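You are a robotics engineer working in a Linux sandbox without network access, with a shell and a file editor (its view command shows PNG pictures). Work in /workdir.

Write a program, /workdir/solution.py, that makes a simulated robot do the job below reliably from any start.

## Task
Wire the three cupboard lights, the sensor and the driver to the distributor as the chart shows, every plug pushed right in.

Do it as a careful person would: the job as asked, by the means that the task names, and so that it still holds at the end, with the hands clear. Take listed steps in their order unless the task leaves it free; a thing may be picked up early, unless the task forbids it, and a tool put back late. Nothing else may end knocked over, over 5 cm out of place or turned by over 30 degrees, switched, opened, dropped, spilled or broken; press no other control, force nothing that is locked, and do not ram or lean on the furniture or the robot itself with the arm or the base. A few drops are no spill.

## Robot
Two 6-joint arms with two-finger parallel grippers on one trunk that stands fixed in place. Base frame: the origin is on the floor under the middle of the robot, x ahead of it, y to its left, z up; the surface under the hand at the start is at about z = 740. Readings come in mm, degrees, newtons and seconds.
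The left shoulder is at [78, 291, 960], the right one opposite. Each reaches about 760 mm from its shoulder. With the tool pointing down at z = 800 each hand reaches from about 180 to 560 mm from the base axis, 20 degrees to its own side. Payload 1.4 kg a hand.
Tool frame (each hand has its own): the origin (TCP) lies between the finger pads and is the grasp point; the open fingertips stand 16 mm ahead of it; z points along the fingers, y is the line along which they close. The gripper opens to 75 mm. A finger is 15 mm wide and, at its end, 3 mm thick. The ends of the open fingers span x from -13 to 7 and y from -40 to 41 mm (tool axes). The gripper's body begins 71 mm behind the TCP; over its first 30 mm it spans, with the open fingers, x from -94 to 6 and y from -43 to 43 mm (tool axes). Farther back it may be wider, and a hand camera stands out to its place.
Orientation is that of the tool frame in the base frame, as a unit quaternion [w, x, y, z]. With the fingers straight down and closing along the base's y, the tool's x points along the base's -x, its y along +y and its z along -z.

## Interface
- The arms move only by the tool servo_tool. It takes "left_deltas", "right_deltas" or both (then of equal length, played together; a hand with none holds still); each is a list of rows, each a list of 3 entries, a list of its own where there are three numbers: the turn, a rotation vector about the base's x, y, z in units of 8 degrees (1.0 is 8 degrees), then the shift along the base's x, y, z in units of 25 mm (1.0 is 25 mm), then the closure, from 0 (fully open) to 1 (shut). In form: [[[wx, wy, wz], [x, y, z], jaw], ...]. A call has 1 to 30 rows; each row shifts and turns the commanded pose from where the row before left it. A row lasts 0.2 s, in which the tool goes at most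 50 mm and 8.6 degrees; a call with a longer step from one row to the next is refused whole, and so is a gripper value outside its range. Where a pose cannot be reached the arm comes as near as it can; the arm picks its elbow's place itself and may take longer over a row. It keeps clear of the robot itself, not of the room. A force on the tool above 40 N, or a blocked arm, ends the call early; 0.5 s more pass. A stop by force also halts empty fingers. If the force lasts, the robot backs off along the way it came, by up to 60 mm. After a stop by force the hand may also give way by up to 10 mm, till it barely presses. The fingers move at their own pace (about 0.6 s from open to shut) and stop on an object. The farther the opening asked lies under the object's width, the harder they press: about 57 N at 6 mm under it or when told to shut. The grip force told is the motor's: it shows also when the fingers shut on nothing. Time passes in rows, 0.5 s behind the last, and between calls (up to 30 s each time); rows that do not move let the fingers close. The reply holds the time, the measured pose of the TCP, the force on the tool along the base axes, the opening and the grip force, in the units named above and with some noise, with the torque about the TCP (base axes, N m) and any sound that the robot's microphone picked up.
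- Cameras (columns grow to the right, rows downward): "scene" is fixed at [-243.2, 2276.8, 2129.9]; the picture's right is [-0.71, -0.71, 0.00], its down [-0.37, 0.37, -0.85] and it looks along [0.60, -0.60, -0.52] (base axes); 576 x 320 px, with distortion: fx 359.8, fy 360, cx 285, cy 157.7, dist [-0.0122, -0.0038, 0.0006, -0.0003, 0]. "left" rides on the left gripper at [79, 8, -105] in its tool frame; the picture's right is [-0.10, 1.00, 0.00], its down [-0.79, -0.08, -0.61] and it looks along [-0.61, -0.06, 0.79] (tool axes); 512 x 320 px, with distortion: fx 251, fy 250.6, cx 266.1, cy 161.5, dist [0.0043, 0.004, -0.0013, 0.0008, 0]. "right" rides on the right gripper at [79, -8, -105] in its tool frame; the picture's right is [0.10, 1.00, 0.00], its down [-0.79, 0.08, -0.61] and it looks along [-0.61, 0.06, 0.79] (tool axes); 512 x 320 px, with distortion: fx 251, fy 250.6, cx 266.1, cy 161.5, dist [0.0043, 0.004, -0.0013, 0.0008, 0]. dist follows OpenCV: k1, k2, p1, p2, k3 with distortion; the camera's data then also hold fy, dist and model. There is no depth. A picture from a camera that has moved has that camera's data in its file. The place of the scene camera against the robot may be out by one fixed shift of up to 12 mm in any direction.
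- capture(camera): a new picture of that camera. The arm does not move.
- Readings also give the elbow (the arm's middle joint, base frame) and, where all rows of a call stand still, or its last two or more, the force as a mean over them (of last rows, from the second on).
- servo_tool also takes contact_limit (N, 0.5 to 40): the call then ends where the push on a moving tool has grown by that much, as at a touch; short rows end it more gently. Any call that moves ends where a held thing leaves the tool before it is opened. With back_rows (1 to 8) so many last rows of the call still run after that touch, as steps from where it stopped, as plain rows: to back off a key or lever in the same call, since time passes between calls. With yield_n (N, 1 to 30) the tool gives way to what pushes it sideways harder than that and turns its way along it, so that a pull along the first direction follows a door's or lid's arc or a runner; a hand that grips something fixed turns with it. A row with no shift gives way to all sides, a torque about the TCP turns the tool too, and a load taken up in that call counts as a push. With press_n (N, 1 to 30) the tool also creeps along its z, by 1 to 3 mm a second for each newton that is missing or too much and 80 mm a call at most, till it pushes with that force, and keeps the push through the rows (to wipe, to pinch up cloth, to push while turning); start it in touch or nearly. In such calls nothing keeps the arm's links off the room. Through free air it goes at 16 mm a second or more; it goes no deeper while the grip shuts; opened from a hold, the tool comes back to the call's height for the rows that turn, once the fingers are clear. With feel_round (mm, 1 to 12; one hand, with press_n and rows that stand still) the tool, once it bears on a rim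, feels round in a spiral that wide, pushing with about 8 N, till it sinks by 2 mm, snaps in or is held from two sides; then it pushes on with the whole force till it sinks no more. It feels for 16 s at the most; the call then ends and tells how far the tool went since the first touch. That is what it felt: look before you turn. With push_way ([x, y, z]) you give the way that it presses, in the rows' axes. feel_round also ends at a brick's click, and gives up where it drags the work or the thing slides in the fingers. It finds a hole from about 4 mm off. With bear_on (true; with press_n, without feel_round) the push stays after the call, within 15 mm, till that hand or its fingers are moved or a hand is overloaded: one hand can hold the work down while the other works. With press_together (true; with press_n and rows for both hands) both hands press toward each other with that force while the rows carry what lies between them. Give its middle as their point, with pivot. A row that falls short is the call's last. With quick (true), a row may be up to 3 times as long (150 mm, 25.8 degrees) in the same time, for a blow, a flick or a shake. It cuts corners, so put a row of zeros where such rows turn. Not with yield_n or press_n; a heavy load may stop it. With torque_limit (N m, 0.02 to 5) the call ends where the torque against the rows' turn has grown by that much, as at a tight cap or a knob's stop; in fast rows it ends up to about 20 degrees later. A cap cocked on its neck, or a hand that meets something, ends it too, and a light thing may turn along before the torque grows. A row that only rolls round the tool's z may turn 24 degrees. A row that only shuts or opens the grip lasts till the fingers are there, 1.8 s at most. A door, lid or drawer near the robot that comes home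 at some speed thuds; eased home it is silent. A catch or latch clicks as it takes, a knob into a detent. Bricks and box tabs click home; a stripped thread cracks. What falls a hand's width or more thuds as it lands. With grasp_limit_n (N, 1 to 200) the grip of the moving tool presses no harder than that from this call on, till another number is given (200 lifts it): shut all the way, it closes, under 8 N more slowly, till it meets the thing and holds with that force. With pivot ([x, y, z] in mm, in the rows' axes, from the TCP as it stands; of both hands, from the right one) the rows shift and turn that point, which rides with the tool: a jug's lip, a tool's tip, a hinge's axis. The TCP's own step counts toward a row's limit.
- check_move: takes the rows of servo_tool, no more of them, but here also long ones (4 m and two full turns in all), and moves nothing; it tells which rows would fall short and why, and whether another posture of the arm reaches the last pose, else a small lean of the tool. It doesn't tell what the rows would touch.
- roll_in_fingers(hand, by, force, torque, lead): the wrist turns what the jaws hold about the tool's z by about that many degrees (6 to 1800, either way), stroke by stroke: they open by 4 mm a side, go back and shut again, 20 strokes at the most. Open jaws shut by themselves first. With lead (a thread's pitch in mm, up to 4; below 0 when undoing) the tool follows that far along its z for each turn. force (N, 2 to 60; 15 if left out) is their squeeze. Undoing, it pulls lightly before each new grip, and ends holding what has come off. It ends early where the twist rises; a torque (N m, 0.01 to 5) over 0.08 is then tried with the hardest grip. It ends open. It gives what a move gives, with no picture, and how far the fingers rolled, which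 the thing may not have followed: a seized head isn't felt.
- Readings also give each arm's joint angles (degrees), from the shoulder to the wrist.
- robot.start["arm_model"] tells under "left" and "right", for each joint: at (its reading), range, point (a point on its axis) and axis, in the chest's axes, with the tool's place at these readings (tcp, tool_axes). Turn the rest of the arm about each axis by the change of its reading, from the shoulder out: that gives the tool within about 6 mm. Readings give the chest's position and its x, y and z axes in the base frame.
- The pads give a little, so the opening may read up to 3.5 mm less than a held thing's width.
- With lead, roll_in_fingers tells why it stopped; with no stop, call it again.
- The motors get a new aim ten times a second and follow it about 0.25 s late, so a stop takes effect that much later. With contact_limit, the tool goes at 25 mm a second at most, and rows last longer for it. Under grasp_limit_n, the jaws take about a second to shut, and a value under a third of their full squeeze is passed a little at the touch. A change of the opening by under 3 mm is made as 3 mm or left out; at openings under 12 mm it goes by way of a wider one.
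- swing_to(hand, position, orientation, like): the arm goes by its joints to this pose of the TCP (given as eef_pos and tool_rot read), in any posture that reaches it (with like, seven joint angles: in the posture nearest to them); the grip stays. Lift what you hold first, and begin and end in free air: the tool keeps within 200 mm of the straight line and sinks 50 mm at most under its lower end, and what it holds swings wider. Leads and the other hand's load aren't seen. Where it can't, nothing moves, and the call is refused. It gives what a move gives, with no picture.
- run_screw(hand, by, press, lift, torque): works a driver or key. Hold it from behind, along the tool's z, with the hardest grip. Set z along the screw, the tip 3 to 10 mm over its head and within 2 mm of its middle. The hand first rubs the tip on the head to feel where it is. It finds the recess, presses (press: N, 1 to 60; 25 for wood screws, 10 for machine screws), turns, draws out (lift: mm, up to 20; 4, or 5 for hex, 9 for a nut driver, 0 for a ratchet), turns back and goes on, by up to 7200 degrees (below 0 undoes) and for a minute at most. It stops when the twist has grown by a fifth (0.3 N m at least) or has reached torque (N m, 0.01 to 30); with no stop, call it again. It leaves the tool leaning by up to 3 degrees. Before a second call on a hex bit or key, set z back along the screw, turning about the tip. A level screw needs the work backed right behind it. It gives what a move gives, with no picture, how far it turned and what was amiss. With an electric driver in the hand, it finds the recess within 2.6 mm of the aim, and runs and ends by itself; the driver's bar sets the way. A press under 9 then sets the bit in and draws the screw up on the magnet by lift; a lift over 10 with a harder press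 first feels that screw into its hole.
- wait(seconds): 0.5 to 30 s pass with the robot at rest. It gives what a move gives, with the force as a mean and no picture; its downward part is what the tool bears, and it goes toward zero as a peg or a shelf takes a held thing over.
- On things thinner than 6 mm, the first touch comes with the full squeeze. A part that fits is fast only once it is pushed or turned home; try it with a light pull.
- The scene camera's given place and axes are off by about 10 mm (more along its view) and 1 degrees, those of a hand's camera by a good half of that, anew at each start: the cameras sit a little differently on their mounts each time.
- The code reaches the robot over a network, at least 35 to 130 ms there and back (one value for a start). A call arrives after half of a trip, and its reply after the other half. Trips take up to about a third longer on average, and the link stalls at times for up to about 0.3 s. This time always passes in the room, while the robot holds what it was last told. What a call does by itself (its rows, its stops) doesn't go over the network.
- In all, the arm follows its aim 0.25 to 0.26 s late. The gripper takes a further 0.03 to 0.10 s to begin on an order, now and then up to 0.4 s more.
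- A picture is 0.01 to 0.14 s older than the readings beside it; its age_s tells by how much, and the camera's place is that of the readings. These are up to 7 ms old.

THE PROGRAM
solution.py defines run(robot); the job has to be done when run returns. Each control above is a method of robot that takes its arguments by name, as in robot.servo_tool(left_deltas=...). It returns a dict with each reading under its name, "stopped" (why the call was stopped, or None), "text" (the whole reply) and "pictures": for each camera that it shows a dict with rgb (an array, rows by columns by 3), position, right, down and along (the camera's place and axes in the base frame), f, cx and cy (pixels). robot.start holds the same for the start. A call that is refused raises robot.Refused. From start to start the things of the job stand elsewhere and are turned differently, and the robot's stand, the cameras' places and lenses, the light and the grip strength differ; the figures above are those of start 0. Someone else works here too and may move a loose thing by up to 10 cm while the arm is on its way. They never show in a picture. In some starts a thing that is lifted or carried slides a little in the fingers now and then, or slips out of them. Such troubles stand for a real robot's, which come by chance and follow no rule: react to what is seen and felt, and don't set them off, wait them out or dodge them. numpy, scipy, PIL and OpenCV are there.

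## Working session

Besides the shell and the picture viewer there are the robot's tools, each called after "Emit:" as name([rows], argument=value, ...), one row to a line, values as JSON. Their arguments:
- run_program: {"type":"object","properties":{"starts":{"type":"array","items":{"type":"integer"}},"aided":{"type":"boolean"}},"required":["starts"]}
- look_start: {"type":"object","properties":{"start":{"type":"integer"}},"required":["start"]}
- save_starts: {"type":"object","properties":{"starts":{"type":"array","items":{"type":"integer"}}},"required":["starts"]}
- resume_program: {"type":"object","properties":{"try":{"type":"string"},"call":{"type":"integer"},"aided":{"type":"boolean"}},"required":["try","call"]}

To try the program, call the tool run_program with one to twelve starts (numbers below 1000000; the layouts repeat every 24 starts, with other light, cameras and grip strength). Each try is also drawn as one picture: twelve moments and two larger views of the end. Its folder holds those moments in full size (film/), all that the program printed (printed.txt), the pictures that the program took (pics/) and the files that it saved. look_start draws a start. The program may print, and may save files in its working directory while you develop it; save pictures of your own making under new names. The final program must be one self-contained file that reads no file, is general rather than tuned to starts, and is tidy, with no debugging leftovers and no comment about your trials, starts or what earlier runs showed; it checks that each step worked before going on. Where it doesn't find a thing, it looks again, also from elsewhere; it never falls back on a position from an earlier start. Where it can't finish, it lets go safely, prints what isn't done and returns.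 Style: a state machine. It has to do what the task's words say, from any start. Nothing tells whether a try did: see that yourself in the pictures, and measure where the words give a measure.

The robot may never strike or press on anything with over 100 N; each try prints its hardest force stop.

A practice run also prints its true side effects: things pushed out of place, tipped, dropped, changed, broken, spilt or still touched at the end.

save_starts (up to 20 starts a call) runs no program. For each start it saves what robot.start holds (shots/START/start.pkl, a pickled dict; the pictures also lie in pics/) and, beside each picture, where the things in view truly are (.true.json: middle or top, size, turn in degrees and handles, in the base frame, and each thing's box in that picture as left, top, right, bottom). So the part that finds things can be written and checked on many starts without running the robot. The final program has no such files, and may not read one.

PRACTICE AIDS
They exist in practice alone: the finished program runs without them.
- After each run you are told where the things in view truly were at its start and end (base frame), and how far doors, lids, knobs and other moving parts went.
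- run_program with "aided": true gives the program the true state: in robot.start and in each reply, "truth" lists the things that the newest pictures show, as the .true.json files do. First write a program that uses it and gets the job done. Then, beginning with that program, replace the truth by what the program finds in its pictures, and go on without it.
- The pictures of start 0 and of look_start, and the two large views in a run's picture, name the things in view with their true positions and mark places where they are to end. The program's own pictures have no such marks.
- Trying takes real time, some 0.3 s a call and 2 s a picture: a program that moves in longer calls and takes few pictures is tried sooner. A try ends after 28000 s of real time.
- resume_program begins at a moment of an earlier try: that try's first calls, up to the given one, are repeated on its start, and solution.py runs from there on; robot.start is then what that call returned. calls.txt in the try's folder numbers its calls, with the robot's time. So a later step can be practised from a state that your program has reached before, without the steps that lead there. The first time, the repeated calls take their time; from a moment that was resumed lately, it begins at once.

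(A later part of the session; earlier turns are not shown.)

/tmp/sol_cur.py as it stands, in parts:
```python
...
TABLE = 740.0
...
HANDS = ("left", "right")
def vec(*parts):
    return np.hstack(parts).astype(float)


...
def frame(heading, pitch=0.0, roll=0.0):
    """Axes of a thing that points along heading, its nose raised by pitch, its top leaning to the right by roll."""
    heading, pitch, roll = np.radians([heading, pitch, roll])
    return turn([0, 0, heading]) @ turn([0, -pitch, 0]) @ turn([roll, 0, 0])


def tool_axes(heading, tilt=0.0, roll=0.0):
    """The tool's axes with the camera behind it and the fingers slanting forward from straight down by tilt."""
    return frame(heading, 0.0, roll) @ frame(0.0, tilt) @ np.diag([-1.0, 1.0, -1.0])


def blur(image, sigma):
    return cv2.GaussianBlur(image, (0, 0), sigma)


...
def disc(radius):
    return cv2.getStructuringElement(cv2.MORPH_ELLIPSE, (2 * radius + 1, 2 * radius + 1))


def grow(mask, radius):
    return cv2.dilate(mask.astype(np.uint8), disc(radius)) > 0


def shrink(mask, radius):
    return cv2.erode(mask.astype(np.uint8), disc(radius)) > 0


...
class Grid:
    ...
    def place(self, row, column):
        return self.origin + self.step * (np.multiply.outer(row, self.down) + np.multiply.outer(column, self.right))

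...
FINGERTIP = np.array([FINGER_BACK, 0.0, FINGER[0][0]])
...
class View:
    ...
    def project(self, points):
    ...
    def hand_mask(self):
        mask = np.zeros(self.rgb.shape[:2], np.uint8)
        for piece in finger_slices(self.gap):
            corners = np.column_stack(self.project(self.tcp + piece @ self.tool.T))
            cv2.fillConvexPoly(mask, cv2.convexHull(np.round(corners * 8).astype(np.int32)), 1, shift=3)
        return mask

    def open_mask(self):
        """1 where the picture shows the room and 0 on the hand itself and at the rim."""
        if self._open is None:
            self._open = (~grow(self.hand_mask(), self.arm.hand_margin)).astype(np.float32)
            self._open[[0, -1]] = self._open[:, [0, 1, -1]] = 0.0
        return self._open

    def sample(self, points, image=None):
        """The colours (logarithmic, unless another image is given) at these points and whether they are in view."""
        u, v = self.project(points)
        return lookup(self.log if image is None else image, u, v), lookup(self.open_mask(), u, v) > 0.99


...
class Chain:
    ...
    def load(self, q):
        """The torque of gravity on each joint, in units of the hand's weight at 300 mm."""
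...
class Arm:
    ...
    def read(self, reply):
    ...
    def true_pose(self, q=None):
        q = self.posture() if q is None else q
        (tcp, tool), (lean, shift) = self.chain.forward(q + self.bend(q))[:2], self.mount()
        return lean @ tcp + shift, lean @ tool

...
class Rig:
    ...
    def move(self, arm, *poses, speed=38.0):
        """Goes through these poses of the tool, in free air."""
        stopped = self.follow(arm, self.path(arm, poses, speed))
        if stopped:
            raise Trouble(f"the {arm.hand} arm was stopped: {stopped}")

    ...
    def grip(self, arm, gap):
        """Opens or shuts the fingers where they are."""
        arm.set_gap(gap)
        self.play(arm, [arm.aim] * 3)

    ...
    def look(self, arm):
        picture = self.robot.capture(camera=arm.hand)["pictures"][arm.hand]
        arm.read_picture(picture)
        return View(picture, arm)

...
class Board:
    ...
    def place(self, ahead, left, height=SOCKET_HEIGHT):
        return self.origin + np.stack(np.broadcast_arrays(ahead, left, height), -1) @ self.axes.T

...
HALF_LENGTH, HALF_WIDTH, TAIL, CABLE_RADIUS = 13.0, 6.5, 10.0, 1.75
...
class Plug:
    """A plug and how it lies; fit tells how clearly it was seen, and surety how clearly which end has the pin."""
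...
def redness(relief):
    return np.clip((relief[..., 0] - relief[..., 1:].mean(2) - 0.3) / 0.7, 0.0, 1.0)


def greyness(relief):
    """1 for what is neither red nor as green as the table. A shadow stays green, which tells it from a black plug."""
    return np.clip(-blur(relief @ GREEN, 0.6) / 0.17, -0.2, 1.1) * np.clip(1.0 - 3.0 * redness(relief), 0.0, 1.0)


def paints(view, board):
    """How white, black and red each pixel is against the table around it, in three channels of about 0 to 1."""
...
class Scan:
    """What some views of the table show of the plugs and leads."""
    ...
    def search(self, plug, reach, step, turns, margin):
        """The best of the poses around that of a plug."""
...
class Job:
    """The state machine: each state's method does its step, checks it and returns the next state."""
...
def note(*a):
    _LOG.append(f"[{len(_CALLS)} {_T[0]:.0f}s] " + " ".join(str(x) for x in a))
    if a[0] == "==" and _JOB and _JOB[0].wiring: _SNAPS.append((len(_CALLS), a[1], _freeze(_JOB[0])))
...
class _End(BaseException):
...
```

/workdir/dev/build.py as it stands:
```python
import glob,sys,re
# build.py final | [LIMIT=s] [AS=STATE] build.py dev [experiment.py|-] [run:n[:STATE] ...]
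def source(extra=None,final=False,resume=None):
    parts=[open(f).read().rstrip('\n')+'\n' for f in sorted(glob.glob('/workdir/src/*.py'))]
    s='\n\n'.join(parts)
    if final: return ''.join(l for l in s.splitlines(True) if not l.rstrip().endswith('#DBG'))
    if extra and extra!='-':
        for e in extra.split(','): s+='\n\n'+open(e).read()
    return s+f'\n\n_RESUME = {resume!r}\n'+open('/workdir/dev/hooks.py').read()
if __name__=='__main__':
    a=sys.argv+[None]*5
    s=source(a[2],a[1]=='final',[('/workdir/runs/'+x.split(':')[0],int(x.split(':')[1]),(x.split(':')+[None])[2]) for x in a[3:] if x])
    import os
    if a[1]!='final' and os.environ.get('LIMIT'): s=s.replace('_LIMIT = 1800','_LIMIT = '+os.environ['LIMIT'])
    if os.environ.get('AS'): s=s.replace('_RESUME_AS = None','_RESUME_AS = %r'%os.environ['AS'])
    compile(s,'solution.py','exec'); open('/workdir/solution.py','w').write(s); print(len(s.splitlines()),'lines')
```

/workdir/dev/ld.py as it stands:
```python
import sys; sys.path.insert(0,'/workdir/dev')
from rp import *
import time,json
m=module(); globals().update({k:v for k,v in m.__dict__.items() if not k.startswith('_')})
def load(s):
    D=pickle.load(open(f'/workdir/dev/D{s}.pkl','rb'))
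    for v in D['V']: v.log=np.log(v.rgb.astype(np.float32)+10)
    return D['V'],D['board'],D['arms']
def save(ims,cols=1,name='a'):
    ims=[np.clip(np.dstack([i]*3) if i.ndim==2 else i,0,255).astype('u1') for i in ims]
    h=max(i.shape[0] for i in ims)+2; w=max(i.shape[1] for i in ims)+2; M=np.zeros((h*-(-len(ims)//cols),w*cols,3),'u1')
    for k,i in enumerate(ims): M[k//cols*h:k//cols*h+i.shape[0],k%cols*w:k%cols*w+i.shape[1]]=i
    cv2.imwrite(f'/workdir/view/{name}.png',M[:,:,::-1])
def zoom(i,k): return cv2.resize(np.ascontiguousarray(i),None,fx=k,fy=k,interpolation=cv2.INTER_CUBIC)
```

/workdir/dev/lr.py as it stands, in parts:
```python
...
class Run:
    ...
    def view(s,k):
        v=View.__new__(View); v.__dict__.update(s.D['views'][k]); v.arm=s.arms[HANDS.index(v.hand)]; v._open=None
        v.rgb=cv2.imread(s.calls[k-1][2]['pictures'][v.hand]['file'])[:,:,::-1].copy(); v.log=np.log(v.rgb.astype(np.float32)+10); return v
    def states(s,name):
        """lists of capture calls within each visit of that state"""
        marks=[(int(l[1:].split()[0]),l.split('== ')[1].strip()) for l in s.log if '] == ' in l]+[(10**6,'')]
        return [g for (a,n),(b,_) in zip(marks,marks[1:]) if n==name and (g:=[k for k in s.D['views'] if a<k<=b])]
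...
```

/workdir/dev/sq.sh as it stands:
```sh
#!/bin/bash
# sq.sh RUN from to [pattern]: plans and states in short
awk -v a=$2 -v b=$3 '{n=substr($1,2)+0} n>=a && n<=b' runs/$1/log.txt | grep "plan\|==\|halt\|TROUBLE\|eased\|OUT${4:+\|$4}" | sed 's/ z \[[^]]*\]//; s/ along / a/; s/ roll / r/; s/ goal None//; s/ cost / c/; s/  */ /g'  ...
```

View /workdir/view/a.png

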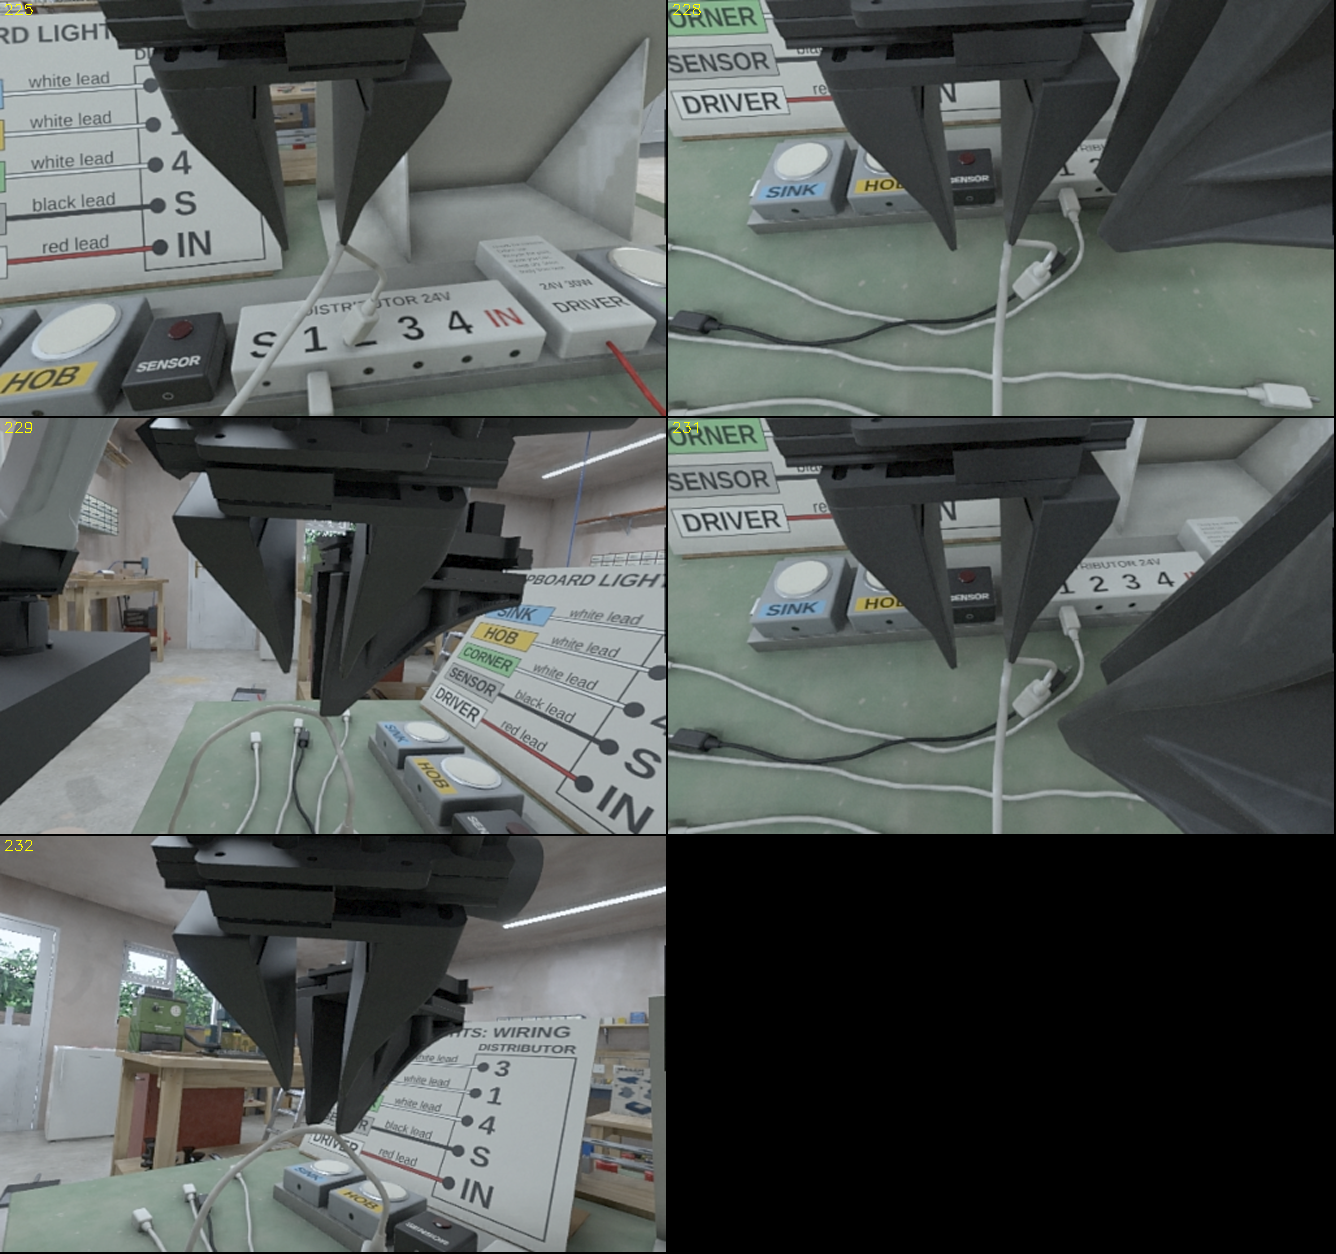

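```bash
cd /workdir; cat > dev/x_hang.py <<'E'
def _scan(self):
    rig, (left, right) = self.rig, self.arms
    def see(what):
        rig.look(left); note(what, left.force, left.gap)
    try:
        rig.move(left, (vec(380, 20, 880), tool_axes(0, 0)), speed=20); see("start")
        for gap in (0.0, 22.0, 75.0, 0.0, 75.0, 22.0):
            rig.grip(left, gap); see(f"gap {gap}")
        at, rot = left.true_pose()
        rig.move(left, (at, tool_axes(60, 0)), (at, tool_axes(-60, 0)), (at, rot), speed=30); see("rolled")
        for d in ([0, 1, 0], [1, 0, 0], [0, 0, 1]):
            d = 1.2 * vec(d); z = [[0, 0, 0], [0, 0, 0], left.jaw]
            rows = [[[0, 0, 0], (s * d).tolist(), left.jaw] for s in (0.5, -1, 1, -1, 1, -1, 0.5)]
            rig.robot.servo_tool(left_deltas=rows); see(f"shaken {d}")
    except Trouble as t:
        note(t)
    raise _End()
Job.scan = _scan
E
python3 dev/build.py dev dev/x_hang.py 054_start266:224:SCAN
```

```text
2548 lines
```

Emit:
resume_program(try="054_start266", call=224)

```text
start 266: the program ran to its end; ended at 385 s after 23 calls; force stops 0; side effects: none; picture: runs/056_start266/film.png
truly, at the start (base frame, mm): white lead middle [349.0, 94.0, 742.0]; white plug middle [393.0, 324.0, 746.0], turned -95.0 degrees; white plug middle [307.0, -138.0, 746.0], turned 74.0 degrees; white lead middle [364.0, 30.0, 743.0]; white plug middle [342.0, 264.0, 746.0], turned -79.0 degrees; white plug middle [360.0, -204.0, 746.0], turned 56.0 degrees; white lead middle [416.0, 101.0, 742.0]; white plug middle [458.0, 333.0, 746.0], turned -138.0 degrees; white plug middle [373.0, -132.0, 746.0], turned 86.0 degrees; black lead middle [441.0, 27.0, 744.0]; black plug middle [390.0, 170.0, 747.0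], turned -65.0 degrees; black plug middle [471.0, -124.0, 746.0], turned -180.0 degrees; red lead middle [434.0, -286.0, 747.0]; red plug middle [350.0, -299.0, 746.0], turned 65.0 degrees; manifold leaflet middle [709.0, -260.0, 873.0], turned 90.0 degrees
truly, at the end (base frame, mm): white lead middle [348.0, 96.0, 742.0]; white plug middle [307.0, -137.0, 746.0], turned 16.0 degrees; white lead middle [281.0, 79.0, 747.0]; white plug middle [328.0, 289.0, 746.0], turned -165.0 degrees; white plug middle [376.0, -34.0, 746.0], turned -130.0 degrees; white lead middle [411.0, 145.0, 746.0]; white plug middle [468.0, -24.0, 772.0], turned 141.0 degrees; black lead middle [382.0, 142.0, 744.0]; black plug middle [396.0, 292.0, 746.0], turned -31.0 degrees; black plug middle [420.0, -2.0, 746.0], turned 81.0 degrees; red lead middle [434.0, -286.0, 747.0]; red plug middle [350.0, -299.0, 746.0], turned 65.0 degrees; blue rag middle [38.0, -729.0, 843.0], its own corners [[142.0, -609.0, 843.0], [-75.0, -623.0, 844.0], [-63.0, -842.0, 843.0], [155.0, -829.0, 844.0]], 100% lying open; wiring chart middle [726.0, 212.0, 872.0], turned -90.0 degrees
dev time limit
```

```bash
cd /workdir; python3 dev/build.py final; cat runs/056_start266/log.txt | cut -c1-120; G=0.7 python3 dev/pic.py 056_start266 0.7 4 225-260
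```

```text
2365 lines
[224 358s] == SCAN
[226 361s] start [-0.3 -0.3 -0.4] 22.2
[228 363s] gap 0.0 [ 2.1 -3.2  0.8] 0.0
[230 364s] gap 22.0 [ 3.6 -2.3  0.4] 21.9
[232 366s] gap 75.0 [ 2.9 -1.1 -0.3] 75.0
[234 367s] gap 0.0 [ 2.  -1.1  0.3] 0.0
[236 369s] gap 75.0 [ 2.1 -1.3 -1. ] 75.0
[238 371s] gap 22.0 [ 1.5 -1.5 -0.9] 22.2
[241 379s] rolled [ 2.6 -2.  -0.4] 22.2
[243 381s] shaken [0.  1.2 0. ] [ 2.6 -2.  -0.4] 22.2
[245 383s] shaken [1.2 0.  0. ] [ 2.6 -2.  -0.4] 22.2
[247 385s] shaken [0.  0.  1.2] [ 2.6 -2.  -0.4] 22.2
[247 385s] TIME LIMIT
[247 385s] cpu 1.377721024 peak MB 183
```

View /workdir/view/a.png

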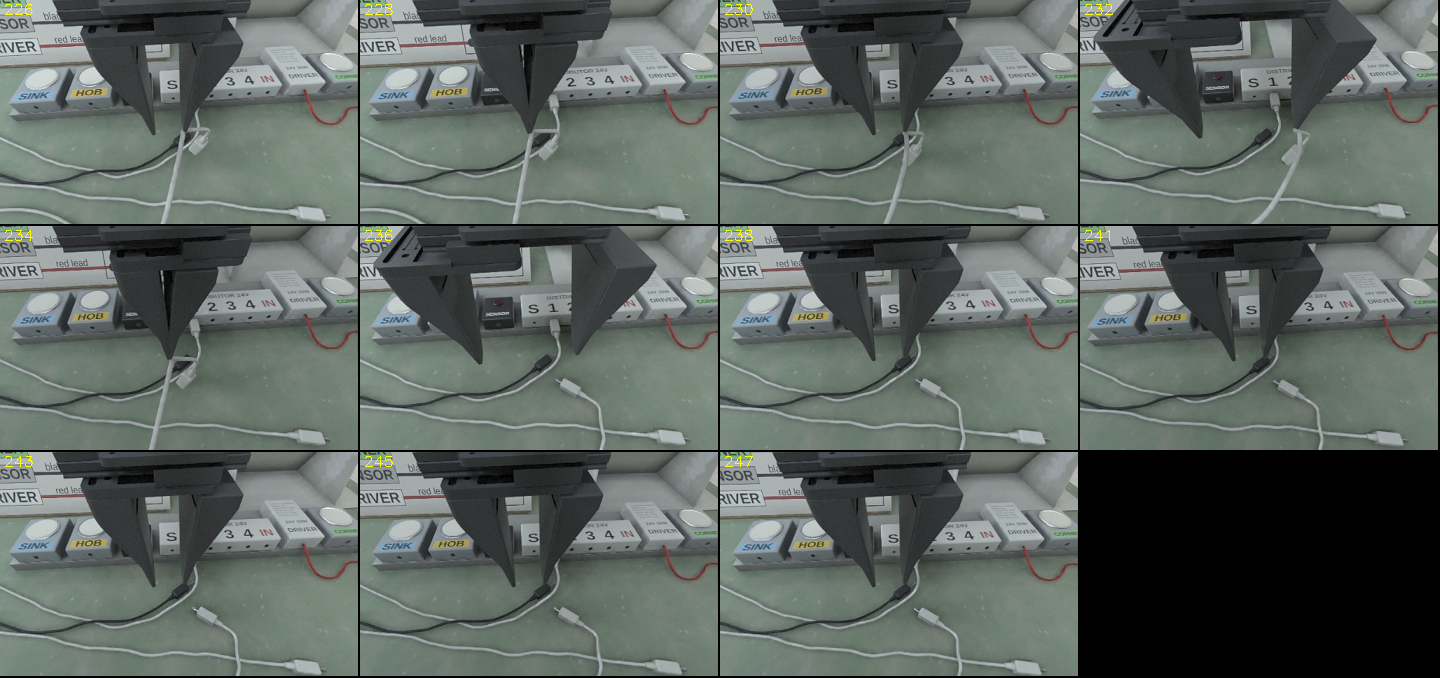

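```bash
cd /workdir; cat dev/lr.py; cat dev/ins.py | head -40; ls -d runs/0{32,33,40,41,53,54}_* | wc -l; grep -l "stopped: .*force" runs/0{32,33,40,41,53,54}_*/log.txt; grep -h "stopped:" runs/0{32,33,40,41,53,54}_*/log.txt | sed 's/^[^]]*]//' | cut -c1-50 | sed 's/[0-9.]\+/N/g' | sort | uniq -c
```

```text
"""lr: R=Run(name): .board .arms .view(call) .groups() of consecutive scans"""
exec(open('/workdir/dev/ld.py').read())
import re
class Run:
    def __init__(s,name):
        s.d='/workdir/runs/'+name; s.name=name; s.start,s.calls=m._history(s.d); s.D=pickle.load(open(s.d+'/views.pkl','rb')); s.board=Board(*s.D['board'])
        s.arms=[Arm(s.start,h) for h in HANDS]
        for a in s.arms: a.__dict__.update(s.D['arms'][a.hand]); a.model=m._long(a.model)
        s.log=open(s.d+'/log.txt').read().splitlines()
    def view(s,k):
        v=View.__new__(View); v.__dict__.update(s.D['views'][k]); v.arm=s.arms[HANDS.index(v.hand)]; v._open=None
        v.rgb=cv2.imread(s.calls[k-1][2]['pictures'][v.hand]['file'])[:,:,::-1].copy(); v.log=np.log(v.rgb.astype(np.float32)+10); return v
    def states(s,name):
        """lists of capture calls within each visit of that state"""
        marks=[(int(l[1:].split()[0]),l.split('== ')[1].strip()) for l in s.log if '] == ' in l]+[(10**6,'')]
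        return [g for (a,n),(b,_) in zip(marks,marks[1:]) if n==name and (g:=[k for k in s.D['views'] if a<k<=b])]
def outline(im,v,p,colour,k=1,off=(0,0)):
    pts=np.column_stack(v.project(p.place(*BODY.T))); pts=(pts-off+.5)*k-.5
    for i,j in itertools.combinations(range(8),2):
        if (BODY[i]!=BODY[j]).sum()==1 and (BODY[i,2]>0 or BODY[j,2]>0): cv2.line(im,np.int32(pts[i]*8),np.int32(pts[j]*8),colour,1,cv2.LINE_AA,3)
    a=(np.column_stack(v.project(p.place(np.array([13,13+PIN[p.colour]]))))-off+.5)*k-.5; cv2.line(im,np.int32(a[0]*8),np.int32(a[1]*8),colour,1,cv2.LINE_AA,3)
"""ins.py RUN..: every insertion in short"""
import sys,re,glob
for d in sorted(sum([glob.glob('/workdir/runs/'+p) for p in sys.argv[2:]],[])):
    rows=[];cur=None;sock=None;n=ok=0
    for l in open(d+'/log.txt'):
        t=l.split('] ',1)[-1].strip()
        k=re.search(r'plan (\w+) .* to (-?[\d.]+) (\w+)',t)
        if k: sock=f"{k[1][0]}{float(k[2]):.0f}{k[3][0]}"
        if t.startswith('in hand'): cur=[l.split()[0][1:],sock,'hand',' '.join(t.split()[2:7]),'off',None,0]
        if t.startswith('offsets') and cur: cur[5]=re.sub(r'array|\.0,|[()\[\],]','',t[8:])[:46]; cur[6]+=1
        if t.startswith('probe') and cur: cur.append(re.sub(r'[()\[\],]','',t))
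        if t.startswith('push') and cur: last=re.sub(r' +',' ',t)
        if t.startswith('eased') and cur:
            good='snap' in t; n+=1; ok+=good
            if not good or sys.argv[1]=='all' or (rows and rows[-1][1]==sock and not rows[-1][-1].endswith('snap')): rows.append(cur+[last[:44],'snap' if good else 'MISS'])
            cur=None
    print(d.split('/')[-1],ok,'of',n)
    for r in rows: print('  ',*r)
60
runs/032_start212/log.txt
runs/033_start218/log.txt
runs/040_start299/log.txt
runs/040_start347/log.txt
runs/041_start443/log.txt
      1    stopped: stopped in row N (left hand): the arm
      1    stopped: stopped in row N (left hand): the for
      1    stopped: stopped in row N (left hand): the forc
      6    stopped: stopped in row N (right hand): the ar
      2    stopped: stopped in row N (right hand): the arm
      3    stopped: stopped in row N (right hand): the fo
      4    stopped: stopped in row N (right hand): the for
      2  TROUBLE SCAN the left arm was stopped: out of rea
      1  TROUBLE SCAN the left arm was stopped: stopped in
      1  TROUBLE TUG the right arm was stopped: stopped in
```

```bash
cd /workdir; sed -n 1,62p src/c_calibration.py; cat > dev/t74.py <<'E'
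"""cables at the fingertips in scan pictures"""
exec(open('/workdir/dev/lr.py').read())
import glob
out=[]
for d in sorted(sum([glob.glob(f'/workdir/runs/{p}_*') for p in ('032','033','040','041','053','054')],[])):
    try: R=Run(d.split('/')[-1])
    except Exception as e: print(d,e); continue
    for g in R.states('SCAN'):
        for hand in HANDS:
            ks=[k for k in g if R.D['views'][k]['hand']==hand and R.D['views'][k]['gap']<6]
            if len(ks)<2: continue
            sc=[]
            for k in ks[:4]:
                v=R.view(k); u,w=v.project(v.tcp+v.tool@vec(3,0,16)); u,w=int(u),int(w)
                l=blur(np.log(v.rgb[w-30:w+31,u-30:u+31].astype('f4')+3),0.8); free=~grow(v.hand_mask(),3)[w-30:w+31,u-30:u+31]
                rel=l-np.median(l[free],0); p=np.maximum(greyness(rel)*np.clip(np.abs(rel.mean(2))/0.3,0.5,1),redness(rel))
                r=np.hypot(*(np.indices((61,61))-30))
                sc.append(min(np.sort(p[free&(r>a)&(r<=a+4)])[-12:].mean() for a in (6,10,14,18)))
            out.append((R.name,hand,ks,sc))
pickle.dump(out,open('/workdir/dev/tipcables.pkl','wb'))
s=np.array([x for o in out for x in o[3]]); print(len(out),np.percentile(s,[25,50,75,90]).round(2))
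for o in sorted(out,key=lambda o:-min(o[3][:3]))[:24]: print(o[0],o[1],o[2],np.round(o[3],2))
E
time python3 dev/t74.py
```

```text
# ----------------------------------------------------------------------------------------------------------------
# Calibration: the cameras' mounts from the fingertips, the arms' models from marks seen in several pictures
# ----------------------------------------------------------------------------------------------------------------

TIP_HALF_THICKNESS = 1.8
BOX_TOP = TABLE + 45.0
SLACK_SPREAD = vec([0.5] * 3, [math.radians(0.12)] * 3)
WORK_AREA = Grid((840, 620, TABLE), (-1, 0, 0), (0, -1, 0), (700, 1240))


def find_mount(arm, views):
    """Moves the arm's camera to where both open fingertips are seen as they are. Tells whether they were found."""
    view, zoom = views[-1], 4
    brightest = np.max([v.rgb.mean(2, dtype=np.float32) for v in views], 0)
    tips = np.array([FINGERTIP + [0, side * (view.gap / 2 + TIP_HALF_THICKNESS), 0] for side in (-1, 1)])
    pixels = []
    for u, v in zip(*view.project(view.tcp + tips @ view.tool.T)):
        corner = np.array([int(u) - 36, int(v) - 36])
        patch = cv2.resize(brightest[corner[1]:corner[1] + 90, corner[0]:corner[0] + 72], None, fx=zoom, fy=zoom,
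                           interpolation=cv2.INTER_CUBIC)
        dark = np.percentile(patch[-10 * zoom:], 10)
        light = min(np.percentile(patch[:14 * zoom], 5), dark + 70.0)
        labels = ndimage.label(patch < 0.5 * (dark + light))[0]
        bottom = labels[-1][labels[-1] > 0]
        if light < dark + 20 or not len(bottom):
            return False
        rows, columns = np.nonzero(labels == np.bincount(bottom).argmax())
        top = rows.min()
        if top < 6 * zoom or not 4 * zoom < np.sum(rows == top + 3 * zoom) < 12 * zoom:
            return False
        pixels.append(corner + (np.array([columns[rows <= top + zoom].mean(), top - 0.5]) + 0.5) / zoom - 0.5)
    rays = np.c_[view.undistort(pixels), np.ones(2)] @ arm.lens_axes.T
    across = [np.eye(3) - np.outer(ray, ray) / (ray @ ray) for ray in rays]
    eye = np.linalg.solve(sum(across), sum(a @ tip for a, tip in zip(across, tips)))
    note('tips', np.round(pixels, 1).tolist(), eye - arm.told_eye, [norm(a @ (tip - eye)).round(2) for a, tip in zip(across, tips)])  #DBG
    if norm(eye - arm.told_eye) > 20 or max(norm(a @ (tip - eye)) for a, tip in zip(across, tips)) > 1.5:
        return False
    arm.eye, arm.hand_margin = eye, 4
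    return True


class Marks:
    """The distinct spots in one picture: specks on the table and print on the boxes."""

    def __init__(self, view):
        self.view = view
        grid = WORK_AREA
        points = grid.points()[::4, ::4]
        near = view.sample(points)[1] & (norm(points - view.eye, 2) < 2.6 * (view.eye[2] - TABLE))
        self.pixels, self.places = np.zeros((0, 2)), np.zeros((0, 3))
        self.looks, self.on_table = np.zeros((0, 128), np.float32), np.zeros(0, bool)
        if near.sum() < 100:
            return
        (top, bottom), (left, right) = [4 * np.array([index.min(), index.max()]) for index in np.nonzero(near)]
        grid = Grid(grid.place(top, left), grid.down, grid.right, (bottom - top + 1, right - left + 1))
        points = grid.points()
        colour, seen = view.sample(points, blur(view.log, 0.6))
        seen &= norm(points - view.eye, 2) < 2.6 * (view.eye[2] - TABLE)
        weight = seen.astype(np.float32)
        grey = colour.mean(2)
        relief = (grey - masked_blur(grey, weight, 10)) * weight
        image = np.uint8(128 + 127 * np.tanh(4 * relief))
1822 [0.01 0.04 0.12 0.44]
041_start419 right [465, 467, 469, 471, 473] [0.54 0.72 0.6  0.25]
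033_start236 left [207, 209, 211, 213] [0.72 0.68 0.5  0.7 ]
033_start236 left [181, 183, 185, 187, 189, 191] [0.76 0.62 0.5  0.46]
033_start232 right [298, 300, 302, 304] [0.45 0.59 0.42 0.61]
033_start232 right [272, 274] [0.39 0.86]
041_start419 right [253, 255, 257, 259, 261] [0.94 0.74 0.38 0.16]
032_start203 right [518, 520, 522, 524, 526] [0.63 0.38 0.63 0.1 ]
054_start266 left [226, 228, 230, 232] [0.6  0.39 0.37 0.59]
041_start254 left [70, 72, 74, 76] [0.61 0.47 0.32 0.06]
054_start284 left [154, 156, 158, 160] [0.24 0.28 0.61 0.05]
032_start206 left [218, 220, 222, 224] [0.23 0.78 0.24 0.05]
041_start254 left [379, 381, 383, 385] [0.74 0.49 0.22 0.  ]
041_start254 left [118, 120, 122, 124] [0.75 0.21 0.26 0.04]
032_start203 right [494, 496, 498, 500, 502] [0.35 0.21 0.56 0.39]
041_start419 right [492, 494, 496, 498, 500] [0.61 0.71 0.21 0.29]
033_start227 right [446, 448, 450, 452, 454] [0.2  0.24 0.25 0.03]
032_start203 right [242, 244, 246, 248, 250] [0.2  0.36 0.5  0.35]
033_start232 right [349, 351] [0.3  0.19]
053_start467 right [277, 279, 281, 283, 285] [0.2  0.18 0.41 0.72]
041_start395 left [259, 262] [0.16 0.21]
033_start227 right [415, 417, 419, 421, 423] [0.15 0.19 0.27 0.17]
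040_start275 right [894, 896, 898, 900, 902] [0.25 0.15 0.31 0.26]
033_start227 right [513, 515, 517, 519, 521] [0.15 0.26 0.28 0.03]
041_start419 right [108, 110, 112, 114, 116] [0.15 0.39 0.28 0.01]
real	1m0.497s
user	0m50.170s
sys	0m3.897s
```

```bash
cd /workdir; cat > dev/t75.py <<'E'
exec(open('/workdir/dev/lr.py').read())
out=pickle.load(open('/workdir/dev/tipcables.pkl','rb')); rows=[]; Rs={}
for o in sorted(out,key=lambda o:-min(o[3][:3]))[:14]:
    R=Rs.get(o[0]) or Rs.setdefault(o[0],Run(o[0])); ims=[]
    for k in (o[2]+[o[2][-1]]*3)[:3]:
        v=R.view(k); u,w=map(int,v.project(v.tcp+v.tool@vec(3,0,16))); im=np.ascontiguousarray(v.rgb[w-50:w+100,u-100:u+100,::-1]); im=np.uint8(255*(im/255.)**0.7)
        cv2.putText(im,f'{o[0][-3:]} {k}',(2,12),0,0.45,(0,255,255),1); ims.append(im)
    rows.append(np.hstack(ims))
cv2.imwrite('/workdir/view/a.png',np.hstack([np.vstack(rows[:7]),np.vstack(rows[7:])]))
E
python3 dev/t75.py
```

```text
(no output)
```

View /workdir/view/a.png

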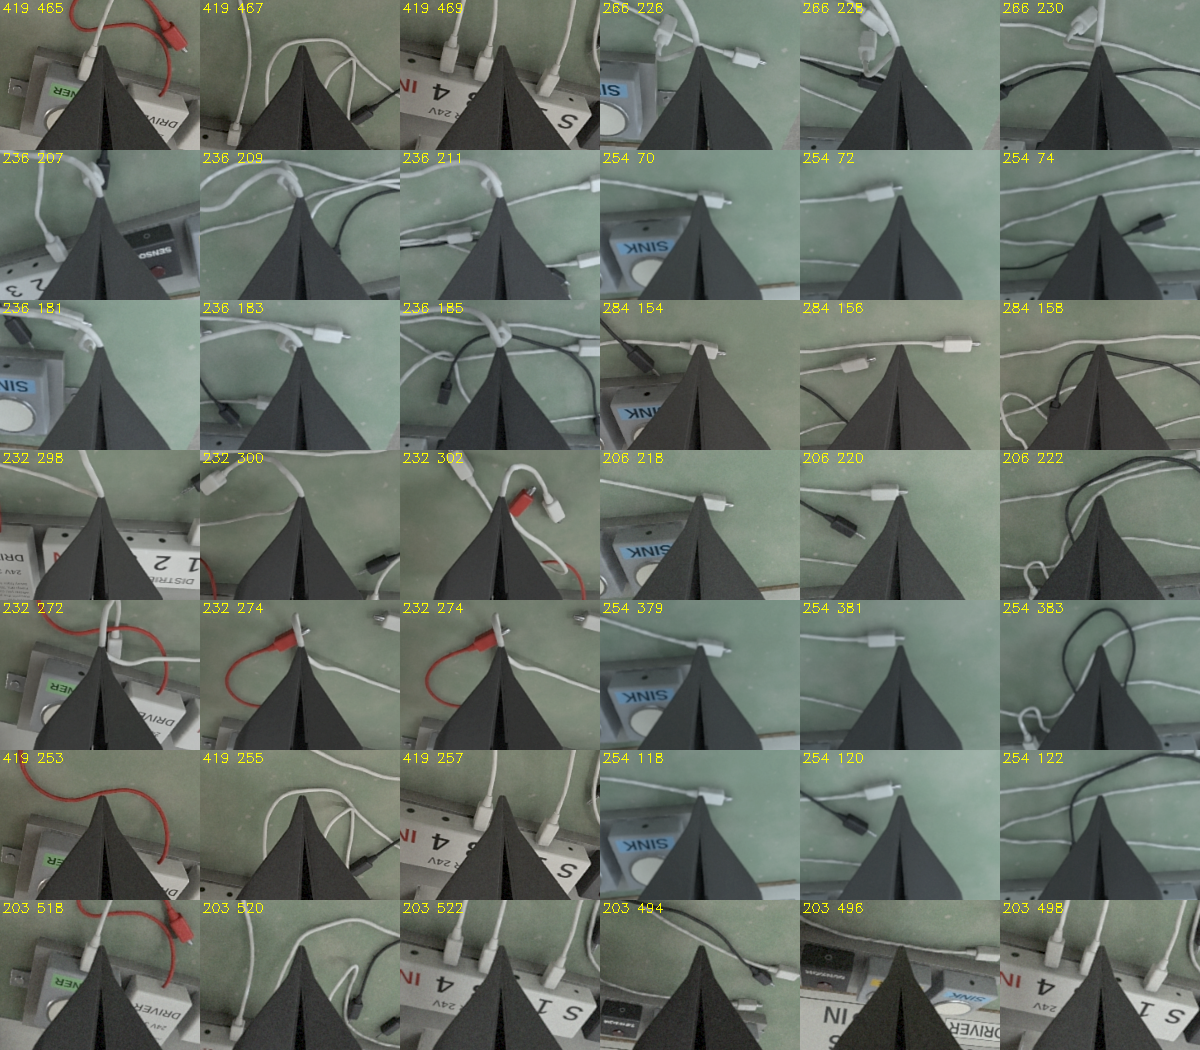

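```bash
cd /workdir; dev/sq.sh 033_start236 125 240 | grep -v "scan\|cable\|push\|shove\|margin" | cut -c1-170; echo; dev/sq.sh 033_start232 225 330 | grep -v "scan\|cable\|push\|shove\|margin" | cut -c1-170
```

```text
[130 203s] == GAUGE > INSERT
[151 240s] eased [-0.38 0.52 -1.34] [-5. 0.4 2. ] 12.2 snap > SCAN > CHOOSE
[170 264s] plan white [ -14. -153.] -75 to -16.0 left c5.8 TUG a-65 r0.0 goal ([-83.0, -32.0], -75) > TUG
[213 330s] plan white [-152. -64.] -89 to -16.0 left c0.2 PICK a-3 r0 > INSPECT
[215 336s] plan white [-151. -65.] -88 to -16.0 left c0.2 PICK a-3 r0 > PICK > GAUGE > INSERT

[236 377s] == CHOOSE
[236 377s] plan white [ -21. -184.] -60 to -16.0 right c6.2 rev TUG a-112 r0.0 goal ([-90.0, -62.0], -60) > TUG
[261 418s] plan white [ -24. -179.] -47 to -16.0 right c6.4 rev TUG a-133 r0.0 goal ([-93.0, -56.0], -47) > TUG
[304 483s] plan white [-186. -139.] -86 to -16.0 left c1.0 PICK a2 r0 > INSPECT
[307 493s] plan white [-185. -139.] -86 to -16.0 left c1.4 PICK a2 r0 > PICK > GAUGE > INSERT
```

```bash
cd /workdir; grep -v "settle\|scan \|cable\|margin" runs/033_start236/log.txt | awk -F'[][ ]' '$2>=170 && $2<=216' | cut -c1-170; echo; grep -v "settle\|scan \|cable\|margin" runs/033_start232/log.txt | awk -F'[][ ]' '$2>=261 && $2<=308' | cut -c1-170; python3 dev/tugs.py 2>/dev/null | tail -5; grep -c "== TUG" runs/0{32,33,40,41,53,54}_*/log.txt | awk -F: '{s+=$2} END{print s" tugs"}'; grep -c "== PICK" runs/0{32,33,40,41,53,54}_*/log.txt | awk -F: '{s+=$2} END{print s" picks"}'
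```

```text
[170 264s] == CHOOSE
[170 264s] plan white [ -14. -153.] -75 to -16.0 left cost 5.8 z [ 0.5  -0.04 -0.87]  TUG along -65 roll 0.0 goal ([-83.0, -32.0], -75)
[170 264s] == TUG
[176 281s] down [-0.64  1.21  0.63] [-1.8  2.4  2.3]
[177 282s] shut [-0.05  2.08  0.79] [-0.36  0.05  0.25] 0.0 [ 0.9 -0.3  2.3]
[177 282s] == RECOVER
[179 286s] == SCAN
[196 308s] == CHOOSE
[196 308s] == SCAN
[213 330s] == CHOOSE
[213 330s] plan white [-152.  -64.] -89 to -16.0 left cost 0.2 z [ 0.44  0.   -0.9 ]  PICK along -3 roll 0 goal None
[213 330s] == INSPECT
[215 336s] inspect [(array([1.05, 0.47, 0.  ]), 1.0, 2.07, 1.33)]
[215 336s] plan white [-151.  -65.] -88 to -16.0 left cost 0.2 z [ 0.44  0.   -0.9 ]  PICK along -3 roll 0 goal None
[215 336s] == PICK

[261 418s] == CHOOSE
[261 418s] plan white [ -24. -179.] -47 to -16.0 right cost 6.4 z [-0.49  0.45 -0.74] rev TUG along -133 roll 0.0 goal ([-93.0, -56.0], -47)
[261 418s] == TUG
[266 434s] down [0.97 0.42 1.03] [ 0.6 -0.6  0.9]
[268 436s] shut [-0.22  0.06  0.07] [-0.32  0.19 -0.32] 0.0 [ 0.1 -1.3  0.9]
[268 436s] == RECOVER
[270 440s] == SCAN
[287 462s] == CHOOSE
[287 462s] == SCAN
[304 483s] == CHOOSE
[304 483s] plan white [-186. -139.] -86 to -16.0 left cost 1.0 z [ 0.44  0.   -0.9 ]  PICK along 2 roll 0 goal None
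[304 483s] == INSPECT
[307 493s] inspect [(array([0.03, 1.  , 0.  ]), 0.0, 2.12, 1.46)]
[307 493s] plan white [-185. -139.] -86 to -16.0 left cost 1.4 z [ 0.44  0.   -0.9 ]  PICK along 2 roll 0 goal None
[307 493s] == PICK
95 tugs
856 picks
```

```bash
cd /workdir; cat > dev/t76.py <<'E'
exec(open('/workdir/dev/lr.py').read())
def stirred(before, after):
    one, other = blur(before.log, 1.2), blur(after.log, 1.2)
    u, v = after.project(after.tcp + after.tool @ FINGERTIP); rows, columns = np.indices(one.shape[:2])
    near = (np.hypot(columns - u, rows - v) < 110.0) & shrink(before.open_mask() * after.open_mask(), 4)
    other = other + np.median((one - other)[near], 0)
    apart = np.maximum(*[np.maximum(a - cv2.dilate(b, disc(2)), cv2.erode(b, disc(2)) - a) for a, b in ((one, other), (other, one))])
    return apart.max(2) * near
R=Run('056_start266'); ims=[]
for a,b in ((226,228),(228,230),(232,234),(236,238),(238,241),(243,245)):
    A,B=R.view(a),R.view(b); d=stirred(A,B); print(a,b,[(d>t).sum() for t in (0.08,0.12,0.16,0.25)])
    ims.append(np.uint8(np.clip(d*600,0,255)))
cv2.imwrite('/workdir/view/a.png',np.vstack([np.hstack(ims[:3]),np.hstack(ims[3:])])[::1])
E
python3 dev/t76.py
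```

```text
226 228 [np.int64(2584), np.int64(2292), np.int64(2080), np.int64(1694)]
228 230 [np.int64(2448), np.int64(2148), np.int64(1971), np.int64(1569)]
232 234 [np.int64(4018), np.int64(3553), np.int64(3230), np.int64(2538)]
236 238 [np.int64(389), np.int64(185), np.int64(114), np.int64(51)]
238 241 [np.int64(2130), np.int64(1575), np.int64(1099), np.int64(436)]
243 245 [np.int64(592), np.int64(337), np.int64(227), np.int64(105)]
```

View /workdir/view/a.png

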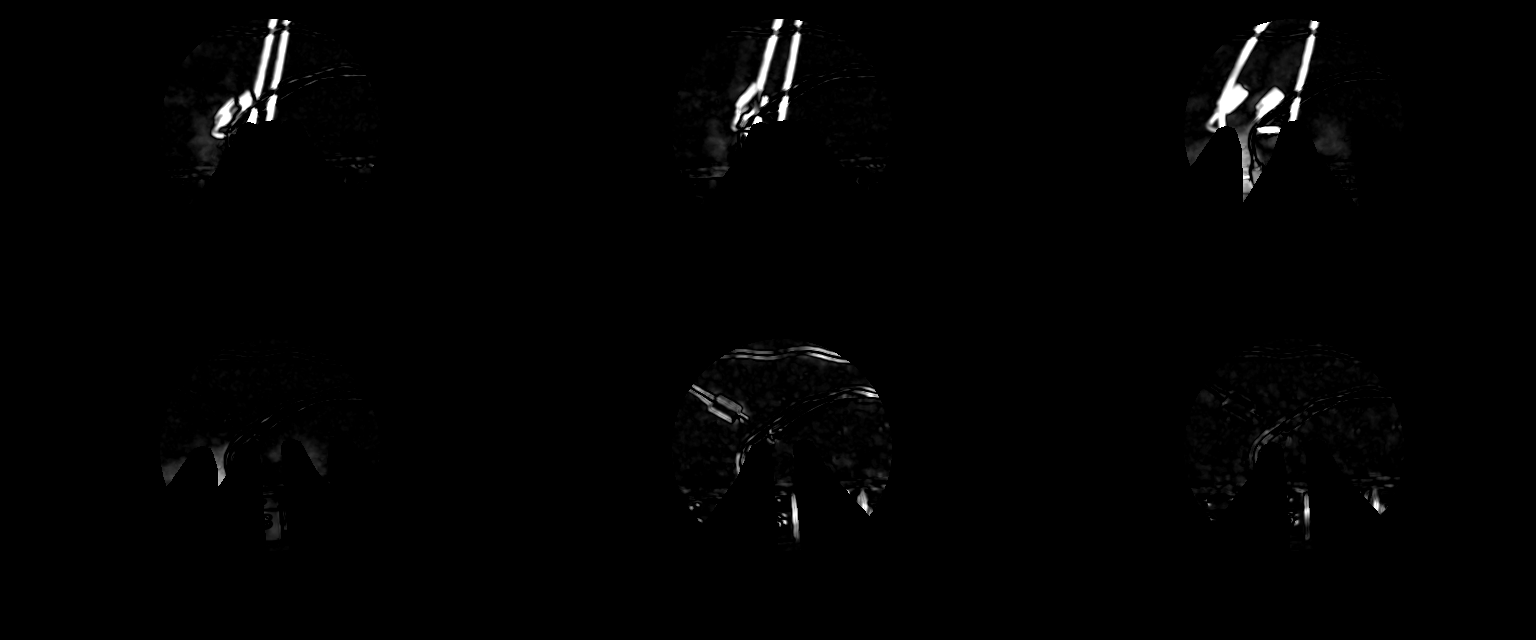

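```bash
cd /workdir; cat src/i_outlines.py | head -12; cat > dev/t77.py <<'E'
"""cables beside the plug at a pick, and what came of it"""
exec(open('/workdir/dev/lr.py').read())
import glob
out=[]
for d in sorted(sum([glob.glob(f'/workdir/runs/{p}_*') for p in ('032','033','040','041','053','054')],[])):
    R=Run(d.split('/')[-1]); L=[l for l in R.log if 'settle' not in l]
    for i,l in enumerate(L):
        if not l.endswith('== PICK'): continue
        k=re.search(r'plan (\w+) \[ *(-?\d+)\.? +(-?\d+)\.? *\] (-?\d+) to (\S+) .* along (-?\d+).* goal (.*)',L[i-1]); n=int(l[1:].split()[0])
        if not k or n not in R.D['views']: continue
        p=Plug(k[1],R.board.place(float(k[2]),float(k[3]),TABLE+HALF_WIDTH),frame(float(k[4]))); v=R.view(n); S=Scan([v],R.board)
        al,le=np.meshgrid(np.arange(-12,9,2.),np.arange(8.5,13,1.)); sc=[]
        for s in (-1,1):
            val,seen=v.sample(p.place(al,s*le,-4.5),S.paints[v]); sc.append((np.clip(val.max(-1),0,1)*seen).max(0).mean())
        j=next((j for j in range(i+1,len(L)) if re.search('== (SCAN|CHOOSE|VERIFY)',L[j])),len(L)); T='\n'.join(L[i:j])
        out.append((R.name,n,k[1],int(k[6]),k[7]=='None',max(sc),T.count('halt'),T.count('eased'),T.count('snap\n')>0,re.findall(r'TROUBLE (.*)',T),'force' in T))
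pickle.dump(out,open('/workdir/dev/flanks.pkl','wb'))
E
time python3 dev/t77.py; python3 - <<'E'
import pickle,numpy as np
o=pickle.load(open('/workdir/dev/flanks.pkl','rb')); s=np.array([x[5] for x in o]); print(len(o),np.histogram(s,np.arange(0,1.1,0.1))[0])
for lo,hi in ((0,.25),(.25,.45),(.45,2)):
  for low in (True,False):
    g=[x for x in o if lo<=x[5]<hi and (x[3]==-3)==low]; d=[x for x in g if x[4]]
    print(lo,hi,'low' if low else 'high',len(g),'trouble',sum(bool(x[9]) for x in g),'halts',sum(x[6]>0 for x in g),'direct',len(d),'first-go',sum(x[7]==1 and x[8] for x in d))
for x in sorted(o,key=lambda x:-x[5]):
    if x[5]>0.3 and (x[9] or x[7]>1 or x[10] or '266' in x[0]): print(x[:5],round(x[5],2),x[6:])
E
```

```text
# ----------------------------------------------------------------------------------------------------------------
# A plug's outline against the table tells how it sits in the fingers, or in its socket
# ----------------------------------------------------------------------------------------------------------------


def paint_of(view, board, colour):
    return np.ascontiguousarray(paints(view, board)[..., COLOURS.index(colour)])


def shade_of(view, board, colour):
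    """Like the plug's paint, but a white plug also shows where the fingers' shadow falls on it."""
    paint = paint_of(view, board, colour)
856 [255 287 125  44  31  29  20  21  23  21]
0 0.25 low 603 trouble 22 halts 5 direct 419 first-go 393
0 0.25 high 23 trouble 4 halts 0 direct 8 first-go 5
0.25 0.45 low 94 trouble 4 halts 1 direct 52 first-go 47
0.25 0.45 high 10 trouble 4 halts 2 direct 7 first-go 3
0.45 2 low 106 trouble 16 halts 1 direct 64 first-go 44
0.45 2 high 20 trouble 9 halts 0 direct 14 first-go 5
('053_start260', 559, 'white', -3, True) 1.0 (0, 2, True, [], False)
('033_start237', 685, 'red', -7, True) 0.98 (0, 0, False, ['PICK something lies under the fingers'], False)
('053_start256', 679, 'red', -3, True) 0.96 (0, 1, False, ['GAUGE it hangs askew in the fingers'], False)
('032_start198', 678, 'red', -3, True) 0.95 (0, 0, False, ['PICK something lies under the fingers'], False)
('033_start220', 687, 'red', 2, True) 0.94 (0, 0, False, ['PICK something lies under the fingers'], False)
('033_start218', 562, 'black', -3, True) 0.92 (0, 2, True, [], False)
('041_start371', 980, 'red', -7, True) 0.9 (0, 0, False, ['PICK something lies under the fingers'], False)
('054_start491', 738, 'red', -3, True) 0.89 (0, 0, False, ['PICK something lies under the fingers'], False)
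('040_start299', 1007, 'red', 2, True) 0.89 (0, 0, False, ['PICK something lies under the fingers'], False)
('054_start270', 603, 'red', -3, True) 0.89 (0, 0, False, ['PICK something lies under the fingers'], False)
('041_start371', 953, 'red', -3, True) 0.89 (0, 0, False, ['PICK something lies under the fingers'], False)
('033_start220', 635, 'red', -3, True) 0.88 (0, 0, False, ['PICK something lies under the fingers'], False)
('041_start371', 1004, 'red', 2, True) 0.88 (0, 0, False, ['PICK something lies under the fingers'], False)
('033_start237', 659, 'red', -3, True) 0.88 (0, 0, False, ['PICK something lies under the fingers'], False)
('033_start220', 661, 'red', -7, True) 0.87 (0, 0, False, ['PICK something lies under the fingers'], False)
('041_start255', 228, 'white', -3, True) 0.87 (0, 2, True, [], False)
('053_start265', 516, 'black', -3, True) 0.87 (0, 2, True, [], False)
('040_start299', 954, 'red', -3, True) 0.85 (0, 0, False, ['PICK something lies under the fingers'], False)
('032_start196', 613, 'red', -3, False) 0.85 (0, 0, False, ['PICK something lies under the fingers'], False)
('040_start299', 980, 'red', -7, True) 0.83 (0, 0, False, ['PICK something lies under the fingers'], False)
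('054_start266', 190, 'white', -3, True) 0.8 (0, 1, True, [], False)
('033_start227', 711, 'red', -7, True) 0.76 (0, 0, False, ['PICK the fingers did not close on the plug alone'], False)
('041_start443', 780, 'black', -3, False) 0.73 (0, 0, False, ['PICK something lies under the fingers'], False)
('032_start196', 680, 'red', -7, True) 0.69 (0, 1, False, ['GAUGE it hangs askew in the fingers'], False)
('033_start227', 684, 'red', -3, True) 0.69 (0, 0, False, ['PICK the fingers did not close on the plug alone'], False)
('054_start272', 536, 'black', -3, True) 0.66 (0, 2, True, [], False)
('033_start239', 590, 'black', -3, True) 0.64 (0, 0, False, ['GAUGE it hangs askew in the fingers'], False)
('053_start260', 502, 'white', -3, True) 0.62 (0, 1, False, ['INSERT the plug does not go home'], False)
('033_start224', 496, 'black', -3, True) 0.54 (2, 0, False, ['GAUGE it hangs askew in the fingers', 'RECOVER a lead holds the left hand back'], False)
('053_start257', 614, 'black', -3, True) 0.53 (0, 2, True, [], False)
('053_start260', 446, 'white', -3, True) 0.5 (0, 1, False, ['GAUGE it hangs askew in the fingers'], False)
('041_start371', 629, 'white', -3, False) 0.49 (0, 0, False, ['PICK something lies under the fingers'], False)
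('041_start443', 851, 'black', -7, True) 0.44 (1, 2, False, ['INSERT the plug does not go home'], True)
('032_start212', 220, 'white', -7, True) 0.39 (0, 0, False, ['PICK something lies under the fingers'], False)
('032_start212', 193, 'white', -3, True) 0.38 (0, 0, False, ['PICK something lies under the fingers'], False)
('041_start443', 620, 'black', -3, True) 0.37 (1, 2, False, ['INSERT the plug does not go home'], True)
('032_start212', 252, 'white', 2, True) 0.36 (1, 1, True, [], True)
('041_start443', 826, 'black', -3, True) 0.35 (0, 0, False, ['PICK something lies under the fingers'], False)
('032_start198', 589, 'black', -3, True) 0.34 (0, 0, False, ['GAUGE it hangs askew in the fingers'], False)
('054_start266', 156, 'black', -3, False) 0.33 (0, 0, False, [], False)
('041_start253', 647, 'black', -7, True) 0.31 (0, 0, False, ['PICK something lies under the fingers'], False)
real	1m0.268s
user	1m54.592s
sys	0m3.954s
```

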